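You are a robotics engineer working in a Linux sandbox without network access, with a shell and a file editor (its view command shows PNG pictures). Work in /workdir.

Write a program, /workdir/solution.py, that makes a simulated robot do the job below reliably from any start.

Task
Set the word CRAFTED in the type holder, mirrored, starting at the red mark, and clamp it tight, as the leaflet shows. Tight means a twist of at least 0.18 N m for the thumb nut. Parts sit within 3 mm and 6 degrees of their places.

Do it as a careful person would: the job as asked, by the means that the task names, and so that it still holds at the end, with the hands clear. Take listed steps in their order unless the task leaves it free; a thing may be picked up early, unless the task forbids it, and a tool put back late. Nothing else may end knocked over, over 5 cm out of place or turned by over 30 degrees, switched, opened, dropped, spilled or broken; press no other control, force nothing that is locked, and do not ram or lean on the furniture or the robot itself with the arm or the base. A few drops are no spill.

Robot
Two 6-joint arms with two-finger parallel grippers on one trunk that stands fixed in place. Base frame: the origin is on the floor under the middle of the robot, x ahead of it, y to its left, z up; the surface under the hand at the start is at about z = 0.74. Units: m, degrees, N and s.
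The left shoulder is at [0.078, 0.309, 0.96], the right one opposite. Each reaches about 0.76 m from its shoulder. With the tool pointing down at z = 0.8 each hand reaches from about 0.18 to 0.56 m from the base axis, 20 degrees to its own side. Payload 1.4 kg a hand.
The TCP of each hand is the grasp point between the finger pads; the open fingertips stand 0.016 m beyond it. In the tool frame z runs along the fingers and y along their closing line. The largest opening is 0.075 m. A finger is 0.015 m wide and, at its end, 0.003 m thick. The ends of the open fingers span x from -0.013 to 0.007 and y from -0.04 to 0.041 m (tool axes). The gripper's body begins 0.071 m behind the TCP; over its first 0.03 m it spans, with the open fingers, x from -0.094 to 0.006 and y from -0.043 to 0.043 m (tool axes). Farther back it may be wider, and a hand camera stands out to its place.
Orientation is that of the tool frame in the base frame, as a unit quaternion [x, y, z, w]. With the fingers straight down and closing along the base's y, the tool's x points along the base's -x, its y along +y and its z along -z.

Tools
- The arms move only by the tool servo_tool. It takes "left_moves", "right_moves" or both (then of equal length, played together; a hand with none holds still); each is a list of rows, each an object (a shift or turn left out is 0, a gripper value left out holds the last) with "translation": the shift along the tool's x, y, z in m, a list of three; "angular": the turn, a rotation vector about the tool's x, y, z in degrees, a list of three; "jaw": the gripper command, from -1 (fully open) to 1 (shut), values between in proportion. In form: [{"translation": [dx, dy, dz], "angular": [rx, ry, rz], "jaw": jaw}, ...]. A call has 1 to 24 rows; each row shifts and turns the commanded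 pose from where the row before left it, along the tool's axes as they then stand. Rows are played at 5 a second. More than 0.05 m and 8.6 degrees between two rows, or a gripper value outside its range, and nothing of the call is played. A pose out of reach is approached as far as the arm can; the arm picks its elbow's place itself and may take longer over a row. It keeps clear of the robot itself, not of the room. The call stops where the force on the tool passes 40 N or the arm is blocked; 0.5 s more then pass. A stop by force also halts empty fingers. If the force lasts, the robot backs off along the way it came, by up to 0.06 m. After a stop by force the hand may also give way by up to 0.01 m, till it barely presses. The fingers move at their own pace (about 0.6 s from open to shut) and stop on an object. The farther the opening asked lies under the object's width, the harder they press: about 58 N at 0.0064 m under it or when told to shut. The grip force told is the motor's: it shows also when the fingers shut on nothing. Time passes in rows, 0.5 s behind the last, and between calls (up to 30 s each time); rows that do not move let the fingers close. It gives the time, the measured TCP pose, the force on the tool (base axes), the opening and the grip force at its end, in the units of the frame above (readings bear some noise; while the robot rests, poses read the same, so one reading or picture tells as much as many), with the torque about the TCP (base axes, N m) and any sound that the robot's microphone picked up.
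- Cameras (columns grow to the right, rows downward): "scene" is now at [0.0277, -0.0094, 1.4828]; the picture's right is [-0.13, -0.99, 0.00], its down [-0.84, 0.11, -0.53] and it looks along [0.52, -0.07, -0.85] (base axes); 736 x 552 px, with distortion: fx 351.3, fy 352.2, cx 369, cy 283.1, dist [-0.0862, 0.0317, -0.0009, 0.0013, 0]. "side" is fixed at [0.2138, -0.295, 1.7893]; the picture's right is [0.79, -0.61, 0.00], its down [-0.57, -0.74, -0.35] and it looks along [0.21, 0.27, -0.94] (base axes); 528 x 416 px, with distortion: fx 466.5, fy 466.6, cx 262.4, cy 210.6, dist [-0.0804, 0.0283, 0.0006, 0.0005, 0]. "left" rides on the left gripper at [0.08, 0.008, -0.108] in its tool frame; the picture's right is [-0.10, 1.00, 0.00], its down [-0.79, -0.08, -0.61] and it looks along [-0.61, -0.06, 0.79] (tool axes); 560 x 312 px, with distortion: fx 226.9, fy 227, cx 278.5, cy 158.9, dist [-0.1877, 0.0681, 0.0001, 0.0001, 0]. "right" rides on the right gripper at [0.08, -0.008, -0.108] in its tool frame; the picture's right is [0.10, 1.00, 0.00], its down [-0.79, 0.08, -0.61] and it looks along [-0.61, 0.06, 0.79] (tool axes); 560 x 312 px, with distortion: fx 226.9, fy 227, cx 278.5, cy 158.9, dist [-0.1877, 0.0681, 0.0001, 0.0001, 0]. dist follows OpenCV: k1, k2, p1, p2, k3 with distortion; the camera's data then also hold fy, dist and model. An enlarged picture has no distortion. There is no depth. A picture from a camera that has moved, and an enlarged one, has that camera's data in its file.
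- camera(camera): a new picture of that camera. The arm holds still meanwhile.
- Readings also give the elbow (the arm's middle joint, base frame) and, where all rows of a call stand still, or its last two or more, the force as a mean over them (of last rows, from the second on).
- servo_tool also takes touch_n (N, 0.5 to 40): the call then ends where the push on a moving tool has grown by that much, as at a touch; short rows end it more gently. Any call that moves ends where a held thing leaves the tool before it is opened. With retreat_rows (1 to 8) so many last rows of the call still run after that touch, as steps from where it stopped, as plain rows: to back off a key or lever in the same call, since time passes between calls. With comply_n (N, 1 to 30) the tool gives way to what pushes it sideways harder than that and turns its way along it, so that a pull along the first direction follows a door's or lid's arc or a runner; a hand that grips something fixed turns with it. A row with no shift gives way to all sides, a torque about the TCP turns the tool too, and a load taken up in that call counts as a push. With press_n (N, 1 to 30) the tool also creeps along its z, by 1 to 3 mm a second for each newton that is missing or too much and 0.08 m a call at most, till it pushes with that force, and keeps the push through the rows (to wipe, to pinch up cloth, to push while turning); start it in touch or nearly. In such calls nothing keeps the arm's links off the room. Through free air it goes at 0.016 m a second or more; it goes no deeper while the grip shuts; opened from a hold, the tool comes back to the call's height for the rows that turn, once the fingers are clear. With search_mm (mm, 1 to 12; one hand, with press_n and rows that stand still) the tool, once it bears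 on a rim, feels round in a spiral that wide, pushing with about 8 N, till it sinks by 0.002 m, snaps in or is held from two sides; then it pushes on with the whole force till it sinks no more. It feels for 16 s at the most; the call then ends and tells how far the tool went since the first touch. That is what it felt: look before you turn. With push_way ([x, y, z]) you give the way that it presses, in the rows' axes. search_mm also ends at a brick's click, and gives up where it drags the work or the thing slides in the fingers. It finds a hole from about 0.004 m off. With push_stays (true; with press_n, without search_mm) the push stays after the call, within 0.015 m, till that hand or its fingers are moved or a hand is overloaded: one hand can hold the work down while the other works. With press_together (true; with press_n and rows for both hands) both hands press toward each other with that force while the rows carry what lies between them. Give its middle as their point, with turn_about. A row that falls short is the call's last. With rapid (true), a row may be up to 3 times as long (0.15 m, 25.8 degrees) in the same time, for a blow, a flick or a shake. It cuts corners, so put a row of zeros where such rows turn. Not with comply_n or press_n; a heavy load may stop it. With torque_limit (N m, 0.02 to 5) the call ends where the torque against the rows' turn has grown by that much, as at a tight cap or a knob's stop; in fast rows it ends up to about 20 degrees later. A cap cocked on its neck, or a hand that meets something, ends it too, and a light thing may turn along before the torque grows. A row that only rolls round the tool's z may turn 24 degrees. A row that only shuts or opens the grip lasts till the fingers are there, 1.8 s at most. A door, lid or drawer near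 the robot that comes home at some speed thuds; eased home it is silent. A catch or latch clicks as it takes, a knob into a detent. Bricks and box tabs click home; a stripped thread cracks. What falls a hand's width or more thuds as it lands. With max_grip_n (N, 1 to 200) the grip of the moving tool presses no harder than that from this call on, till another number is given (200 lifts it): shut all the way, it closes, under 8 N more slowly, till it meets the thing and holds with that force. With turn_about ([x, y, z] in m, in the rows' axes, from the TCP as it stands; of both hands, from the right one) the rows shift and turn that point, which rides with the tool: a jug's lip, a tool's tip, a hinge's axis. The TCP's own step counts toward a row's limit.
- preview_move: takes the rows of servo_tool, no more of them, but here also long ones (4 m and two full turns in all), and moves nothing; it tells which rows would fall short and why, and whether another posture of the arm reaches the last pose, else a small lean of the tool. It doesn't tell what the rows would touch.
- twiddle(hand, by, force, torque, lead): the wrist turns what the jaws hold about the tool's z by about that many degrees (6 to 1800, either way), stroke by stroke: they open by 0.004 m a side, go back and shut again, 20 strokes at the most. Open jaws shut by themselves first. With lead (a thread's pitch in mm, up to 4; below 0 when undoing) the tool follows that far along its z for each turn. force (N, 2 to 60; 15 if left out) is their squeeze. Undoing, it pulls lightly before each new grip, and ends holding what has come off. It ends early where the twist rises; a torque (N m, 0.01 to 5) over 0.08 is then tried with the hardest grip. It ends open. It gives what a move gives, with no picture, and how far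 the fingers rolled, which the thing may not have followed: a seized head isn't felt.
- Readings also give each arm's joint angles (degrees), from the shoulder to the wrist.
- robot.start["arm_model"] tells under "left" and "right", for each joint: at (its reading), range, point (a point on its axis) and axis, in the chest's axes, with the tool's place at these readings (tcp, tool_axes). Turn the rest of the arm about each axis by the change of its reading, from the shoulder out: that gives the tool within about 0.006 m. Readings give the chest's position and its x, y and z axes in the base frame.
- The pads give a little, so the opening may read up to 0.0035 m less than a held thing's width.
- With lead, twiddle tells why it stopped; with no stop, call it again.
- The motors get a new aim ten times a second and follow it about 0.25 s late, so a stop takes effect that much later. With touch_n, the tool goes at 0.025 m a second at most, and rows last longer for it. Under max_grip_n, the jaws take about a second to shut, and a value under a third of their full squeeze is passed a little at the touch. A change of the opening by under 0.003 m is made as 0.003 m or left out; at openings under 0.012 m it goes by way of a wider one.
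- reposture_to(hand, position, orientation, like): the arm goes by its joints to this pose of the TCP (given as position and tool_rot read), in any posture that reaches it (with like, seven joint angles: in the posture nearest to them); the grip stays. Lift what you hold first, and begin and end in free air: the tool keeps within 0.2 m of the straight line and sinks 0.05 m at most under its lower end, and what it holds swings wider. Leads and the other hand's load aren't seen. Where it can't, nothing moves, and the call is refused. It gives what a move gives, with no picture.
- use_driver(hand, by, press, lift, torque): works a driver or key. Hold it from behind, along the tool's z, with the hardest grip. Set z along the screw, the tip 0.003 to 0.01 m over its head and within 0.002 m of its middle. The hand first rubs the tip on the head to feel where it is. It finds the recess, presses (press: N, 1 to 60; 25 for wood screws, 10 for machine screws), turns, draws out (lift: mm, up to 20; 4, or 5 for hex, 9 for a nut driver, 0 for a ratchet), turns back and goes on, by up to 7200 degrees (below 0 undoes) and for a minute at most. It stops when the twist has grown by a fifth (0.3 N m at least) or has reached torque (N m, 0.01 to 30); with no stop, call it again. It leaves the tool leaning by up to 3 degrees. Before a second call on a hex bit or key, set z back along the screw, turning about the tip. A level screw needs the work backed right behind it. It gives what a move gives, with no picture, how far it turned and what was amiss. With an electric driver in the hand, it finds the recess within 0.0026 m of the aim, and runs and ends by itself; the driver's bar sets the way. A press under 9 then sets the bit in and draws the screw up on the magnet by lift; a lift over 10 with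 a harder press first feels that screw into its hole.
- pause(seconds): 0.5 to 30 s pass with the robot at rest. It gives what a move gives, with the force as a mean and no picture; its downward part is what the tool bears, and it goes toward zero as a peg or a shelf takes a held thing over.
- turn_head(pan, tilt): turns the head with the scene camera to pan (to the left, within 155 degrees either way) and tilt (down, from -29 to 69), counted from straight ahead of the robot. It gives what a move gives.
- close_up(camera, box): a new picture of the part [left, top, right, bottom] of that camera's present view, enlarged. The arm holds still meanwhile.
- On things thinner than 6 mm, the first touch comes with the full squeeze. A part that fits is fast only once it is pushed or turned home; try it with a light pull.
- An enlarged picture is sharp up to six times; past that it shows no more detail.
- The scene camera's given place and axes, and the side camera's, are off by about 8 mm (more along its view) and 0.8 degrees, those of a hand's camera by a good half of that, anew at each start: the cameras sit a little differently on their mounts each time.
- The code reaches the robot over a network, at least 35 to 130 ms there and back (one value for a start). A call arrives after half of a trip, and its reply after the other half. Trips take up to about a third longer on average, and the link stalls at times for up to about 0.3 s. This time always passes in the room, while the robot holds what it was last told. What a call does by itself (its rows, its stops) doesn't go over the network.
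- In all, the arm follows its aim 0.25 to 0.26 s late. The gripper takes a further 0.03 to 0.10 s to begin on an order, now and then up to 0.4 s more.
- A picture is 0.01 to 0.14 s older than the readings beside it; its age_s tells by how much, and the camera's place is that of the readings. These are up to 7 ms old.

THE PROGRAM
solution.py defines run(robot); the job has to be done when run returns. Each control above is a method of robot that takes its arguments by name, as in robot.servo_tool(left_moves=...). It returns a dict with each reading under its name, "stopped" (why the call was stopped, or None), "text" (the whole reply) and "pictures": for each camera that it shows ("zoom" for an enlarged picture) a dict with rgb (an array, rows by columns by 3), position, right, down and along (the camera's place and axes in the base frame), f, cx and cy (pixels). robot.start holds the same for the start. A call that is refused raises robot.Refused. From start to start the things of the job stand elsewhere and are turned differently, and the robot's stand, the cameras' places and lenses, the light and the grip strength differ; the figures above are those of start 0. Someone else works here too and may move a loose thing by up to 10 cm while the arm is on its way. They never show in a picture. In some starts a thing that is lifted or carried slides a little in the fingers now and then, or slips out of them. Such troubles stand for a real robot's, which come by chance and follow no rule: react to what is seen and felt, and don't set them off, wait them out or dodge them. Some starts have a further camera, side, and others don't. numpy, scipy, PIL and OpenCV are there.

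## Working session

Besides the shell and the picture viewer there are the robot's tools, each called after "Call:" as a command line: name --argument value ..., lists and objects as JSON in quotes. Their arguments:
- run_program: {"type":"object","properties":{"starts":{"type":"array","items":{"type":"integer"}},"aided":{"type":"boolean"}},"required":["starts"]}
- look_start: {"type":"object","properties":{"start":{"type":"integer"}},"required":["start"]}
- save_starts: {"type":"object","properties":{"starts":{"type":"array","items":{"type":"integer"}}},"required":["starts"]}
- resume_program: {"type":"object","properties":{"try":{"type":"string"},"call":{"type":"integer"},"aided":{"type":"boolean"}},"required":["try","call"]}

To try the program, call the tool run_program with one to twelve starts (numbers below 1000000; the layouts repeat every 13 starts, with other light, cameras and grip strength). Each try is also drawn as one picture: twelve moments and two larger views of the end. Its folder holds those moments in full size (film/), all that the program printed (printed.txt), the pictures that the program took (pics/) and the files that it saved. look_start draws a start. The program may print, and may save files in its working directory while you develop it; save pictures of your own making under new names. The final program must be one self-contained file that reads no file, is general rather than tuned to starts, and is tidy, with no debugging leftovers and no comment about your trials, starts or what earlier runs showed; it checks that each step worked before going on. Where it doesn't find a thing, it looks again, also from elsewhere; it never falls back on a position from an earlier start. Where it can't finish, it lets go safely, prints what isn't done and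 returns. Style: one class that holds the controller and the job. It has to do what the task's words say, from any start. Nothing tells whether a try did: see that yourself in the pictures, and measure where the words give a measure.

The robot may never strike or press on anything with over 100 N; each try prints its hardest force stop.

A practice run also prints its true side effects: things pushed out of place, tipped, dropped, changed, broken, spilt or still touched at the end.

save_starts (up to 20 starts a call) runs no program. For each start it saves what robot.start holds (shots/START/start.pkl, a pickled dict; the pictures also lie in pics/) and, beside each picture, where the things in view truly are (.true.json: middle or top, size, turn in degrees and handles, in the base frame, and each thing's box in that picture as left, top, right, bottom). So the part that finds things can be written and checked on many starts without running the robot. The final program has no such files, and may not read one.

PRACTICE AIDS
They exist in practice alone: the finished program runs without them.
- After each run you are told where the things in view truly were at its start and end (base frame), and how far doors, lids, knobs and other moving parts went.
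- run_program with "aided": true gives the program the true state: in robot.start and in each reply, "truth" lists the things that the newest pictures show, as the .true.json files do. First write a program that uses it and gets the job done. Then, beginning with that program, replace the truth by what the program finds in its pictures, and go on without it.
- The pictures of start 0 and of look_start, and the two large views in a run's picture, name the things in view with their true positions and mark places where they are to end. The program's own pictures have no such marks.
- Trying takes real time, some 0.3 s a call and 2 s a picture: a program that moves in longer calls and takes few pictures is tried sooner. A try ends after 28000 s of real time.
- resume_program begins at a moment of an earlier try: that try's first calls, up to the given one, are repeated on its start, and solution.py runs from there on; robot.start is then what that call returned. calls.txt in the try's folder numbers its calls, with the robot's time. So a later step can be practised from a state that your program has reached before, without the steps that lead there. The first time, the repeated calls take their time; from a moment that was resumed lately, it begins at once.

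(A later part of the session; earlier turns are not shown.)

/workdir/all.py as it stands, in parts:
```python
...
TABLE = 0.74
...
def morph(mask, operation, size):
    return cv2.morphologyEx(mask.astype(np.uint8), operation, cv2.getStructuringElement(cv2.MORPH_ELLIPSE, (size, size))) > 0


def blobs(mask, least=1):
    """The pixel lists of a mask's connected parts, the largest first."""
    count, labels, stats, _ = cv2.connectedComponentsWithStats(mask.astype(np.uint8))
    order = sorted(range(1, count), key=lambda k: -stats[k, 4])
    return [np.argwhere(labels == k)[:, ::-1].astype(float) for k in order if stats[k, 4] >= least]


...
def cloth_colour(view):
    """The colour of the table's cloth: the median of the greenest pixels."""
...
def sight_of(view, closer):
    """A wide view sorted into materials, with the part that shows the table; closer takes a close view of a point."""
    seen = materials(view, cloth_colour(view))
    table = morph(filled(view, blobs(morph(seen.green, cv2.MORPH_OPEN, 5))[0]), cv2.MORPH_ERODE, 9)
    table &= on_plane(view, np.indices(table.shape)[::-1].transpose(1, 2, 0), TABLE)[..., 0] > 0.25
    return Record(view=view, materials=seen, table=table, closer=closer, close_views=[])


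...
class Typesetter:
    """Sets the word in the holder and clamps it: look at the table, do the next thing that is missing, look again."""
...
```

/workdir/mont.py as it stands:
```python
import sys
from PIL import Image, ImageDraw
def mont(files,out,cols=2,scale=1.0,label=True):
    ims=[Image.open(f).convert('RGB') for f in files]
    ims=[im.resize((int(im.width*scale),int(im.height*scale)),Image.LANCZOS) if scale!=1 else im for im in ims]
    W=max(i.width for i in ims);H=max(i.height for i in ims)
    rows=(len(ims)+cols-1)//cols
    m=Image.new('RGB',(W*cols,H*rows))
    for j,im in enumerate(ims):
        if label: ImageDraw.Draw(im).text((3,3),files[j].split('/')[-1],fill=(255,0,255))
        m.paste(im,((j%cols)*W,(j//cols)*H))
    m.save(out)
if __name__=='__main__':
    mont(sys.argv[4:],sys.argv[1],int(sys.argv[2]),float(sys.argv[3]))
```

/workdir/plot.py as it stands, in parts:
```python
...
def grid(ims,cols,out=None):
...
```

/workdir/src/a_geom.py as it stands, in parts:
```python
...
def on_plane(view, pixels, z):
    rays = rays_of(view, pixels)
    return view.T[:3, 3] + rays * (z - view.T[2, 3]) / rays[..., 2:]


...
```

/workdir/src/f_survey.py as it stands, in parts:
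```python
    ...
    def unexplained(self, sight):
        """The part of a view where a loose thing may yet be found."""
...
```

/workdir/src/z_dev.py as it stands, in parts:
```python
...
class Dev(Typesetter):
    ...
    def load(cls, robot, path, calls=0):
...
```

```bash
cd /workdir && grep -v "line_up\|twists" runs/021_start2/printed.txt | cut -c1-200 | head -90
```

```text
[10 t5] survey 14 [('brass', 's', 0.75), ('F', 'u', 0.92), ('nut', 'u', 0.53)]
[34 t46] advance C upright left direct [9.0, 56.0, 68.0, 62.0, -24.0, 105.0]
[37 t54] face C C 0.7021 2.8859
[58 t100] lowered -0.0002
[67 t112] row C 0.75 -0.3 -0.3
[70 t112] survey 13 [('brass', 's', 0.73), ('F', 'u', 0.92)]
[70 t112] advance R upright left [ 0.32 -0.08] [2.0, 68.0, 55.0, 16.0, -19.0, 23.0]
[72 t120] face R R 0.9336 0.5265
[95 t158] survey 13 [('F', 'u', 0.92), ('brass', 's', 0.74)]
[95 t158] advance R upright left direct [-50.0, 60.0, 62.0, 63.0, -24.0, 103.0]
[98 t169] face R R 0.9359 -0.892
[109 t187] held R ok [ 1.2  0.1  2.4 -0.3  0.2  0.2]
[115 t202] held R ok [ 2.2 -0.1  1.9  0.5  2.6  0.3]
[128 t238] lowered 0.0004
[137 t250] row R 0.81 -0.2 -0.2
[138 t250] survey 12 [('F', 'u', 0.92), ('brass', 's', 0.74)]
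[140 t254] advance brass side left [0.32 0.04] [-4.0, 25.0, 148.0, -32.0, -22.0, 27.0]
[154 t284] held brass ok [-2.2 -0.   2.2 -0.3 -1.4 -0.1]
[165 t298] survey 12 [('F', 'u', 0.92)]
[165 t298] advance A upright left direct [-38.0, 39.0, 102.0, 44.0, -24.0, 101.0]
[168 t309] face A A 0.8544 3.0503
[188 t348] lowered 0.0113
[200 t381] lowered -0.0
[209 t392] row A 0.79 -0.9 -0.4
[210 t392] survey 11 [('F', 'u', 0.92)]
[212 t398] advance F upright left direct [-24.0, 72.0, 40.0, 67.0, 30.0, -81.0]
[214 t404] face F F 0.8346 -1.3758
[234 t446] lowered -0.0005
[243 t458] row F 0.84 -1.3 -0.2
[244 t458] survey 10 []
[244 t458] advance T upright left direct [-16.0, 43.0, 94.0, 25.0, 3.0, -5.0]
[246 t463] face T T 0.5855 1.3552
[257 t482] held T ok [ 2.8  0.1  1.9 -0.3  2.9 -0.3]
[268 t514] lowered -0.0003
[277 t526] row T 0.81 -0.6 -0.3
[278 t526] survey 9 []
[278 t526] advance E upright left direct [2.0, 41.0, 97.0, 30.0, 5.0, -16.0]
[280 t530] face E E 0.6683 1.1423
[290 t547] held E ok [ 1.7  0.2  1.4 -0.3  2.7  0.5]
[297 t565] lowered -0.0001
[305 t576] row E 0.78 -0.5 -0.2
[306 t576] survey 8 []
[306 t576] advance D upright left [ 0.32 -0.08] [-11.0, 64.0, 52.0, 50.0, 1.0, 1.0]
[308 t581] face D D 0.8722 1.8341
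[322 t607] held D ok [-2.4  0.1  3.3 -0.1 -7.2  0.2]
[334 t623] survey 8 []
[334 t623] advance D upright left direct [-60.0, 54.0, 74.0, 53.0, 1.0, 93.0]
[337 t631] face D D 0.9454 -0.7776
[357 t679] lowered 0.0008
[366 t690] row D 0.78 -1.5 -0.4
[367 t690] survey 8 [('D', 'u', 1.11)]
[369 t695] advance D upright left direct [-28.0, 62.0, 55.0, 58.0, -12.0, 65.0]
[371 t702] face D D 1.013 0.3552
[391 t740] lowered 0.0003
[400 t751] row D 0.79 -0.6 -0.4
[400 t751] row spacer 0.38 -1.1 -1.1
[401 t751] survey 6 []
[401 t751] advance plate upright right direct [1.0, 73.0, 38.0, 70.0, 31.0, -91.0]
[443 t862] lowered 0.0001 [-1.9  0.7  0.2 -0.7  0.2 -0.1]
[449 t871] stud 1 0.23 34.3
[449 t871] stud -1 0.18 31.3
[450 t871] survey 5 []
[450 t871] advance nut upright right direct [36.0, 51.0, 82.0, 34.0, 1.0, 1.0]
[477 t932] nut lowered [-1.1  1.1  3.9] 0.0036
[505 t1010] nut lowered [ 0.4  0.4 -0.9] -0.0004
[511 t1019] stud 1 0.72 31.5
[511 t1019] stud -1 0.18 29.1
[512 t1019] survey 4 []
[512 t1019] advance nut upright right direct [0.0, 52.0, 82.0, 46.0, 35.0, -88.0]
[538 t1073] nut lowered [-0.3  0.2 -0.2] -0.0001
[544 t1085] stud 1 0.74 31.5
[544 t1085] stud -1 0.68 31.6
[544 t1085] survey 3 []
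[547 t1094] look r nut FAIL item [0. 0. 0. 0. 0. 0.] tool [0. 0. 0. 0. 0. 0.]
Looking again, as the nut isn't on its stud.
[551 t1112] stud 1 0.74 31.6
[551 t1112] stud -1 0.66 31.6
[551 t1112] survey 3 []
[554 t1121] look r nut FAIL item [0. 0. 0. 0. 0. 0.] tool [0. 0. 0. 0. 0. 0.]
Looking again, as the nut isn't on its stud.
[558 t1138] stud 1 0.73 31.5
[558 t1138] stud -1 0.68 31.7
[558 t1138] survey 3 []
[564 t1159] look r nut FAIL item [0. 0. 0. 0. 0. 0.] tool [0. 0. 0. 0. 0. 0.]
Looking again, as the nut isn't on its stud.
[568 t1175] stud 1 0.73 31.4
[568 t1175] stud -1 0.67 31.5
[568 t1175] survey 3 []
[641 t1398] heights [32.4, 32.0, 31.5, 30.9, 30.4, 30.0, 29.5, 29.0, 28.4, 27.9]
[670 t1440] stroke 0.08 27.2243
```

View /workdir/runs/021_start2/film.png

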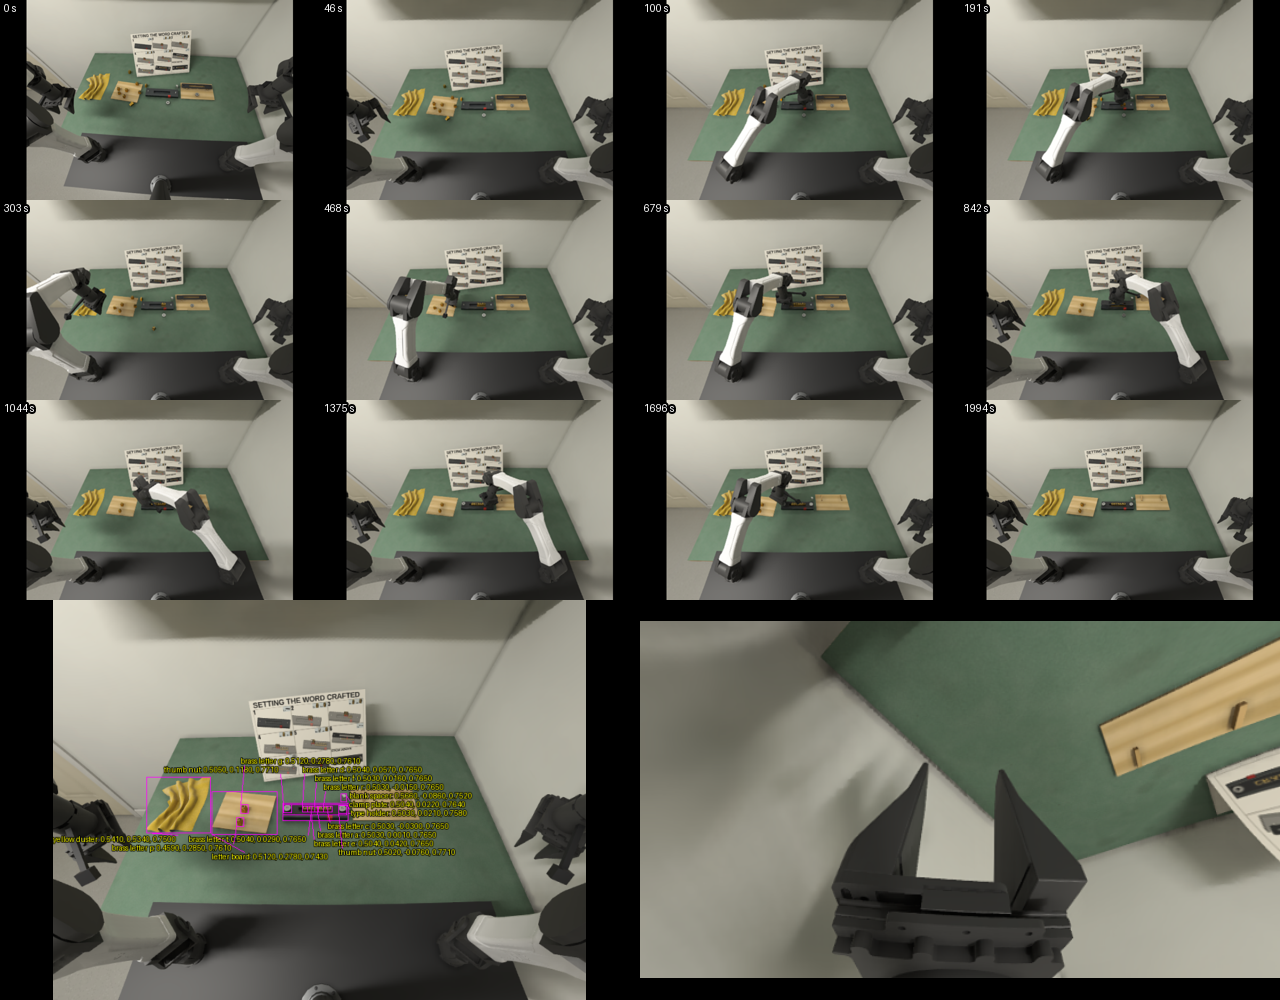

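```bash
cd /workdir && for s in 0 2; do ls -l --time-style=full-iso runs/021_start$s | awk '{print $7,$9}' | sort | sed -n '2,3p;$p'; done; du -sh runs; df -h . | tail -1; grep -v "line_up\|twists\|stud\|unknown" runs/021_start0/printed.txt | cut -c1-200 | head -70;  grep "stud\|unknown" runs/021_start0/printed.txt | cut -c1-200 | head -20
```

```text
00:00:00.000000000 calls.txt
00:00:00.000000000 film.png
23:05:17.289567397 film
00:00:00.000000000 calls.txt
00:00:00.000000000 film.png
23:04:53.421566391 film
2.7G	runs
/dev/vda        252G  4.2G   77G   6% /
[11 t7] survey 14 []
[35 t46] advance C upright left direct [-4.0, 41.0, 109.0, -18.0, -13.0, 12.0]
[37 t49] face C C 0.9019 2.6396
[63 t106] lowered -0.0009
[72 t118] row C 0.77 0.2 0.1
[76 t118] survey 13 []
[76 t118] advance R upright left [0.35 0.12] [-14.0, 69.0, 47.0, 35.0, 14.0, -29.0]
[78 t125] face R R 0.9507 -0.9826
[101 t161] survey 13 []
[101 t161] advance R upright right direct [54.0, 60.0, 62.0, 41.0, -3.0, 10.0]
[103 t167] face R R 0.9595 -1.5498
[115 t187] lowered 0.0004
[123 t198] row R 0.75 0.1 0.0
[123 t198] survey 12 []
[123 t198] advance A upright left direct [-54.0, 40.0, 110.0, 2.0, 45.0, -59.0]
[125 t204] face A A 0.9156 2.7522
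[145 t245] lowered -0.0006
[153 t256] row A 0.73 -0.5 -0.0
[154 t256] survey 11 []
[154 t256] advance F upright left [0.29 0.12] [-14.0, 69.0, 48.0, 28.0, -18.0, 25.0]
[156 t261] face F F 0.8364 2.3439
[180 t301] survey 11 []
Looking again, as the F is not to be seen.
[206 t336] survey 11 []
[206 t336] advance F upright right direct [57.0, 57.0, 67.0, 55.0, 20.0, -93.0]
[209 t346] face F F 0.8495 -0.0976
[229 t381] lowered 0.0002
[237 t392] row F 0.76 -0.3 0.1
[238 t392] survey 10 []
[238 t392] advance T upright left [0.32 0.04] [-21.0, 62.0, 56.0, 43.0, 3.0, -16.0]
[240 t397] face T T 0.6827 -0.4485
[261 t434] survey 10 []
Looking again, as no hand can get at the brass.
Looking again, as no hand can get at the brass.
[290 t485] advance T upright right direct [50.0, 46.0, 88.0, 43.0, 15.0, -85.0]
[292 t491] face T T 0.706 -3.2323
[310 t527] lowered 0.0001
[319 t538] row T 0.83 -0.1 0.2
[320 t538] advance E upright left direct [-4.0, 30.0, 119.0, 21.0, -30.0, 77.0]
[322 t544] face E E 0.9193 -1.7847
[345 t598] lowered -0.0007
[353 t609] row E 0.84 -0.9 -0.3
[354 t609] advance D upright left direct [-9.0, 67.0, 47.0, 55.0, -31.0, 74.0]
[357 t618] face D D 0.6963 1.435
Looking again, as the grip on the D is wrong.
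[374 t645] advance D upright left direct [-9.0, 67.0, 47.0, 54.0, -30.0, 74.0]
[377 t653] face D D 0.7039 1.1923
Looking again, as the grip on the D is wrong.
[394 t680] advance D upright left direct [-9.0, 67.0, 48.0, 53.0, -30.0, 73.0]
[397 t688] face D D 0.7364 0.7537
[419 t735] lowered -0.0005
[427 t746] row D 0.79 -1.0 -0.4
[427 t746] row spacer 0.33 -2.5 -0.6
[428 t746] advance spacer upright right direct [-10.0, 72.0, 41.0, 37.0, 6.0, -9.0]
[458 t812] lowered 0.0
[466 t822] row spacer 0.69 -0.8 0.0
[467 t822] advance plate upright right direct [-4.0, 66.0, 49.0, 62.0, -15.0, 86.0]
Looking again, as the plate can't be set the way it is held.
[497 t879] advance plate upright right direct [-4.0, 66.0, 49.0, 62.0, -14.0, 86.0]
[522 t935] lowered 0.0107 [-1.3  2.1 11.7 -0.1  0.2 -0.2]
[540 t985] lowered 0.0024 [-0.1 -0.2  2.  -0.2  0.5 -0.1]
[546 t993] advance nut upright right direct [3.0, 26.0, 128.0, 11.0, 7.0, -25.0]
[569 t1044] nut lowered [ 0.4  0.4 -0.1] 0.0004
[575 t1054] advance nut upright right direct [-6.0, 48.0, 87.0, 41.0, 19.0, -83.0]
[596 t1096] nut lowered [-2.2  2.8  4.3] 0.0069
[604 t1114] nut lowered [-0.6  0.6 -0.9] -0.0003
[681 t1332] heights [32.5, 32.0, 31.5, 31.0, 30.5, 30.0, 29.5, 29.0, 28.5, 28.0]
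[709 t1370] stroke 0.07 27.4985
[739 t1404] stroke 0.09 27.0101
[767 t1437] stroke 0.07 26.4652
[283 t471] survey 10 [('unknown', 'u', 0.0), ('unknown', 'u', 0.0), ('unknown', 'u', 0.0), ('unknown', 'u', 0.0), ('brass', 's', 0.55)]
[290 t485] survey 10 [('unknown', 'u', 0.0), ('unknown', 'u', 0.0), ('unknown', 'u', 0.0), ('unknown', 'u', 0.0), ('brass', 'h', 0.45)]
[320 t538] survey 9 [('unknown', 'u', 0.0), ('unknown', 'u', 0.0), ('unknown', 'u', 0.0), ('unknown', 'u', 0.0), ('brass', 'h', 0.45)]
[354 t609] survey 8 [('unknown', 'u', 0.0), ('unknown', 'u', 0.0), ('unknown', 'u', 0.0), ('unknown', 'u', 0.0), ('brass', 'h', 0.45)]
[374 t645] survey 8 [('unknown', 'u', 0.0), ('unknown', 'u', 0.0), ('unknown', 'u', 0.0), ('unknown', 'u', 0.0), ('brass', 'h', 0.45)]
[394 t680] survey 8 [('unknown', 'u', 0.0), ('unknown', 'u', 0.0), ('unknown', 'u', 0.0), ('unknown', 'u', 0.0), ('brass', 'h', 0.45)]
[428 t746] survey 7 [('unknown', 'u', 0.0), ('unknown', 'u', 0.0), ('unknown', 'u', 0.0), ('unknown', 'u', 0.0), ('brass', 'h', 0.45)]
[467 t822] survey 6 [('unknown', 'u', 0.0), ('unknown', 'u', 0.0), ('unknown', 'u', 0.0), ('unknown', 'u', 0.0), ('brass', 'h', 0.45)]
[497 t879] survey 6 [('unknown', 'u', 0.0), ('unknown', 'u', 0.0), ('unknown', 'u', 0.0), ('unknown', 'u', 0.0), ('brass', 'h', 0.45)]
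[546 t993] stud 1 0.24 36.1
[546 t993] stud -1 0.17 34.1
[546 t993] survey 5 [('unknown', 'u', 0.0), ('unknown', 'u', 0.0), ('unknown', 'u', 0.0), ('unknown', 'u', 0.0), ('brass', 'h', 0.45)]
[575 t1054] stud 1 0.75 31.7
[575 t1054] stud -1 0.15 32.1
[575 t1054] survey 4 [('unknown', 'u', 0.0), ('unknown', 'u', 0.0), ('unknown', 'u', 0.0), ('unknown', 'u', 0.0), ('brass', 'h', 0.45)]
[610 t1123] stud 1 0.69 31.7
[610 t1123] stud -1 0.71 31.7
[610 t1123] survey 3 [('unknown', 'u', 0.0), ('unknown', 'u', 0.0), ('unknown', 'u', 0.0), ('unknown', 'u', 0.0), ('brass', 'h', 0.45)]
[787 t1474] stud 1 0.67 25.6
[787 t1474] stud -1 0.71 31.7
```

```bash
cd /workdir/runs/021_start0 && ls | grep "^v0\(1[789]\|20\|2[678]\|29\|3[5-9]\|4[6-9]\|8[0-7]\)" | tr '\n' ' '; cd /workdir; python3 mont.py pics/m.png 2 1 runs/021_start0/v0180_survey.jpg runs/021_start0/v0206_survey.jpg runs/021_start0/v0261_survey.jpg runs/021_start0/v0290_survey.jpg
```

```text
v0180_survey.jpg v0206_survey.jpg v0209_look_F.jpg v0261_survey.jpg v0283_survey.jpg v0290_survey.jpg v0292_look_T.jpg v0294_look_T.jpg v0296_look_T.jpg v0354_survey.jpg v0357_look_D.jpg v0359_look_D.jpg v0361_look_D.jpg v0363_look_D.jpg v0365_look_D.jpg v0374_survey.jpg v0377_look_D.jpg v0379_look_D.jpg v0381_look_D.jpg v0383_look_D.jpg v0385_look_D.jpg v0394_survey.jpg v0397_look_D.jpg v0399_look_D.jpg v0467_survey.jpg v0469_look_plate.jpg v0471_look_plate.jpg v0473_look_plate.jpg v0475_look_plate.jpg v0477_look_plate.jpg v0483_held_plate.jpg v0483_look_holder.jpg v0487_held_plate.jpg v0497_survey.jpg v0499_look_plate.jpg v0801_look_holder.jpg v0801_look_nut.jpg v0803_look_holder.jpg v0803_look_nut.jpg v0805_look_holder.jpg v0805_look_nut.jpg v0807_look_holder.jpg v0807_look_nut.jpg v0814_look_holder.jpg v0814_look_nut.jpg v0816_look_holder.jpg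 v0816_look_nut.jpg v0818_look_holder.jpg v0818_look_nut.jpg v0820_look_holder.jpg v0820_look_nut.jpg v0827_look_holder.jpg v0831_survey.jpg v0833_look_holder.jpg v0833_look_nut.jpg v0836_look_holder.jpg v0836_look_nut.jpg v0838_look_holder.jpg v0838_look_nut.jpg v0840_look_holder.jpg v0840_look_nut.jpg v0842_look_holder.jpg v0842_look_nut.jpg v0849_look_holder.jpg v0849_look_nut.jpg v0851_look_holder.jpg v0851_look_nut.jpg v0853_look_holder.jpg v0853_look_nut.jpg v0855_look_holder.jpg v0855_look_nut.jpg v0862_look_holder.jpg v0862_look_nut.jpg v0864_look_holder.jpg v0864_look_nut.jpg v0866_look_holder.jpg v0866_look_nut.jpg v0868_look_holder.jpg v0868_look_nut.jpg v0876_survey.jpg v0878_look_holder.jpg v0878_look_nut.jpg 
```

View /workdir/pics/m.png

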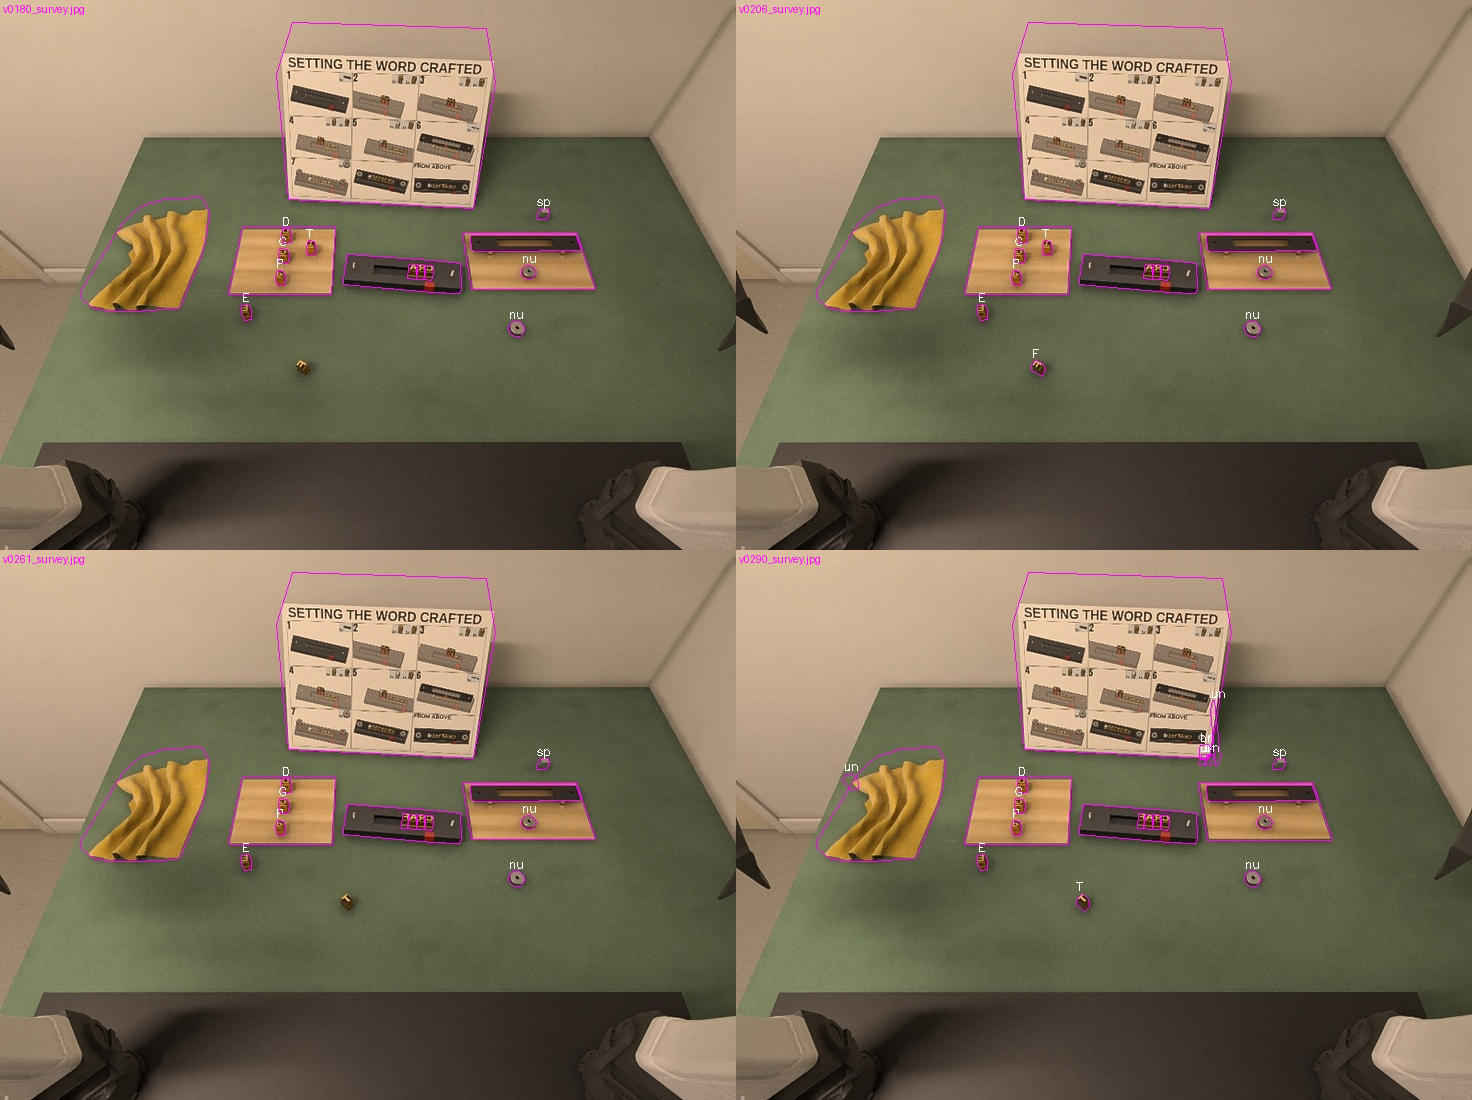

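```bash
cd /workdir && cat >> dev.py <<'E'
def state(run, call):
    J=Typesetter.__new__(Typesetter); J.__dict__.update(pickle.load(open(f'/workdir/runs/{run}/s{call}.pkl','rb'))); J.note=J.note2=lambda *a:None
    return J
E
cat > t3.py <<'E'
from dev import *
ims=[]
for run,call,p in (('021_start0',180,(302,367)),('021_start0',206,(302,367)),('021_start0',261,(347,352)),('021_start0',290,(347,352))):
    J=state(run,call); v=J.overview; s=sight_of(v,None); m=s.materials
    J.loose=[]; free=J.unexplained(s)
    cl=cloth_colour(v); print(cl)
    for b in blobs(morph(m.brass&free,cv2.MORPH_OPEN,2)):
        c=on_plane(v,b.mean(0),TABLE+0.018); print(call,b.mean(0).round(),len(b),round(len(b)*(np.linalg.norm(c-v.T[:3,3])/v.f)**2*1e4,2))
    x,y=p; sl=np.s_[y-20:y+20,x-20:x+20]
    level=np.log(cv2.GaussianBlur(v.rgb,(0,0),0.7)+4)-np.log(cl+4); warm,cold=level[...,0]-level[...,1],level[...,2]-level[...,1]
    for a in (v.rgb[:,:,::-1],np.dstack([m.brass,m.green,m.red])*255,np.dstack([128+200*warm]*3),np.dstack([128+200*cold]*3)):
        ims.append(cv2.resize(np.clip(a[sl],0,255).astype(np.uint8),None,fx=5,fy=5,interpolation=0))
grid(ims,8,'pics/m.png')
E
python3 t3.py
```

```text
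[93.2143 97.799  70.529 ]
180 [284. 258.] 116 5.04
180 [312. 250.] 103 4.5
180 [287. 237.] 98 4.55
180 [281. 280.] 89 3.62
180 [248. 315.] 71 2.74
180 [306. 371.] 33 1.08
180 [301. 367.] 23 0.76
180 [245. 309.] 9 0.35
180 [280. 272.] 3 0.13
[93.0647 97.6464 70.486 ]
206 [284. 257.] 117 5.09
206 [287. 237.] 102 4.74
206 [312. 250.] 97 4.23
206 [281. 280.] 91 3.7
206 [248. 315.] 73 2.81
206 [304. 369.] 59 1.94
206 [245. 309.] 9 0.35
206 [280. 272.] 5 0.21
206 [309. 243.] 3 0.13
[93.3863 97.9825 70.6822]
261 [284. 258.] 118 5.13
261 [287. 237.] 99 4.6
261 [281. 280.] 98 3.99
261 [248. 315.] 74 2.85
261 [350. 355.] 33 1.09
261 [344. 350.] 9 0.3
261 [245. 309.] 5 0.2
[93.0151 97.6269 70.4336]
290 [285. 258.] 115 5.0
290 [287. 237.] 100 4.65
290 [281. 280.] 91 3.7
290 [248. 315.] 75 2.89
290 [350. 355.] 40 1.32
290 [344. 350.] 9 0.3
290 [280. 272.] 5 0.21
290 [245. 309.] 5 0.2
```

View /workdir/pics/m.png

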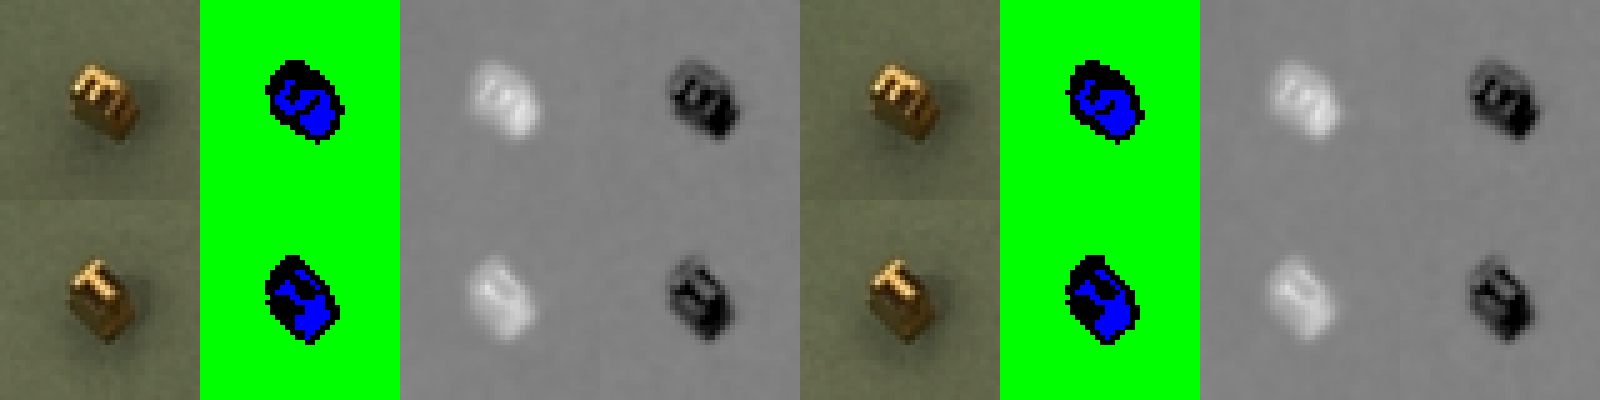

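```bash
cd /workdir && R=runs/021_start0; python3 mont.py pics/m.png 3 1 $R/v0357_look_D.jpg $R/v0359_look_D.jpg $R/v0361_look_D.jpg $R/v0363_look_D.jpg $R/v0365_look_D.jpg $R/v0399_look_D.jpg $R/v0833_look_nut.jpg $R/v0836_look_nut.jpg $R/v0838_look_nut.jpg $R/v0820_look_nut.jpg $R/v0827_look_holder.jpg $R/v0842_look_nut.jpg; sed -n '355,368p;826,830p' $R/calls.txt | cut -c1-200; grep -n "^\[\(7[89]\|8[0-4]\)" $R/printed.txt | cut -c1-200
```

```text
355 612.2 s servo_tool
356 617.5 s servo_tool
357 617.6 s close_up
358 621.0 s servo_tool
359 621.0 s close_up
360 624.7 s servo_tool
361 624.7 s close_up
362 628.5 s servo_tool
363 628.6 s close_up
364 632.5 s servo_tool
365 632.5 s close_up
366 634.4 s servo_tool
367 635.2 s servo_tool
368 636.6 s servo_tool
826 1562.3 s servo_tool
827 1562.3 s close_up
828 1569.5 s servo_tool
829 1569.6 s close_up
830 1569.7 s close_up
12:[78 t125] face R R 0.9507 -0.9826
125:[783 t1460] stroke 0.32 26.3937
126:[787 t1474] stud 1 0.67 25.6
127:[787 t1474] stud -1 0.71 31.7
128:[787 t1474] survey 2 [('unknown', 'u', 0.0), ('unknown', 'u', 0.0), ('unknown', 'u', 0.0), ('unknown', 'u', 0.0), ('brass', 'h', 0.45)]
129:[827 t1562] look l holder FAIL item [0. 0. 0. 0. 0. 0.] tool [0. 0. 0. 0. 0. 0.]
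131:[830 t1570] stud 1 0.68 25.8
132:[830 t1570] stud -1 0.69 30.2
133:[831 t1570] survey 2 [('unknown', 'u', 0.0), ('unknown', 'u', 0.0), ('unknown', 'u', 0.0), ('unknown', 'u', 0.0), ('brass', 'h', 0.45)]
```

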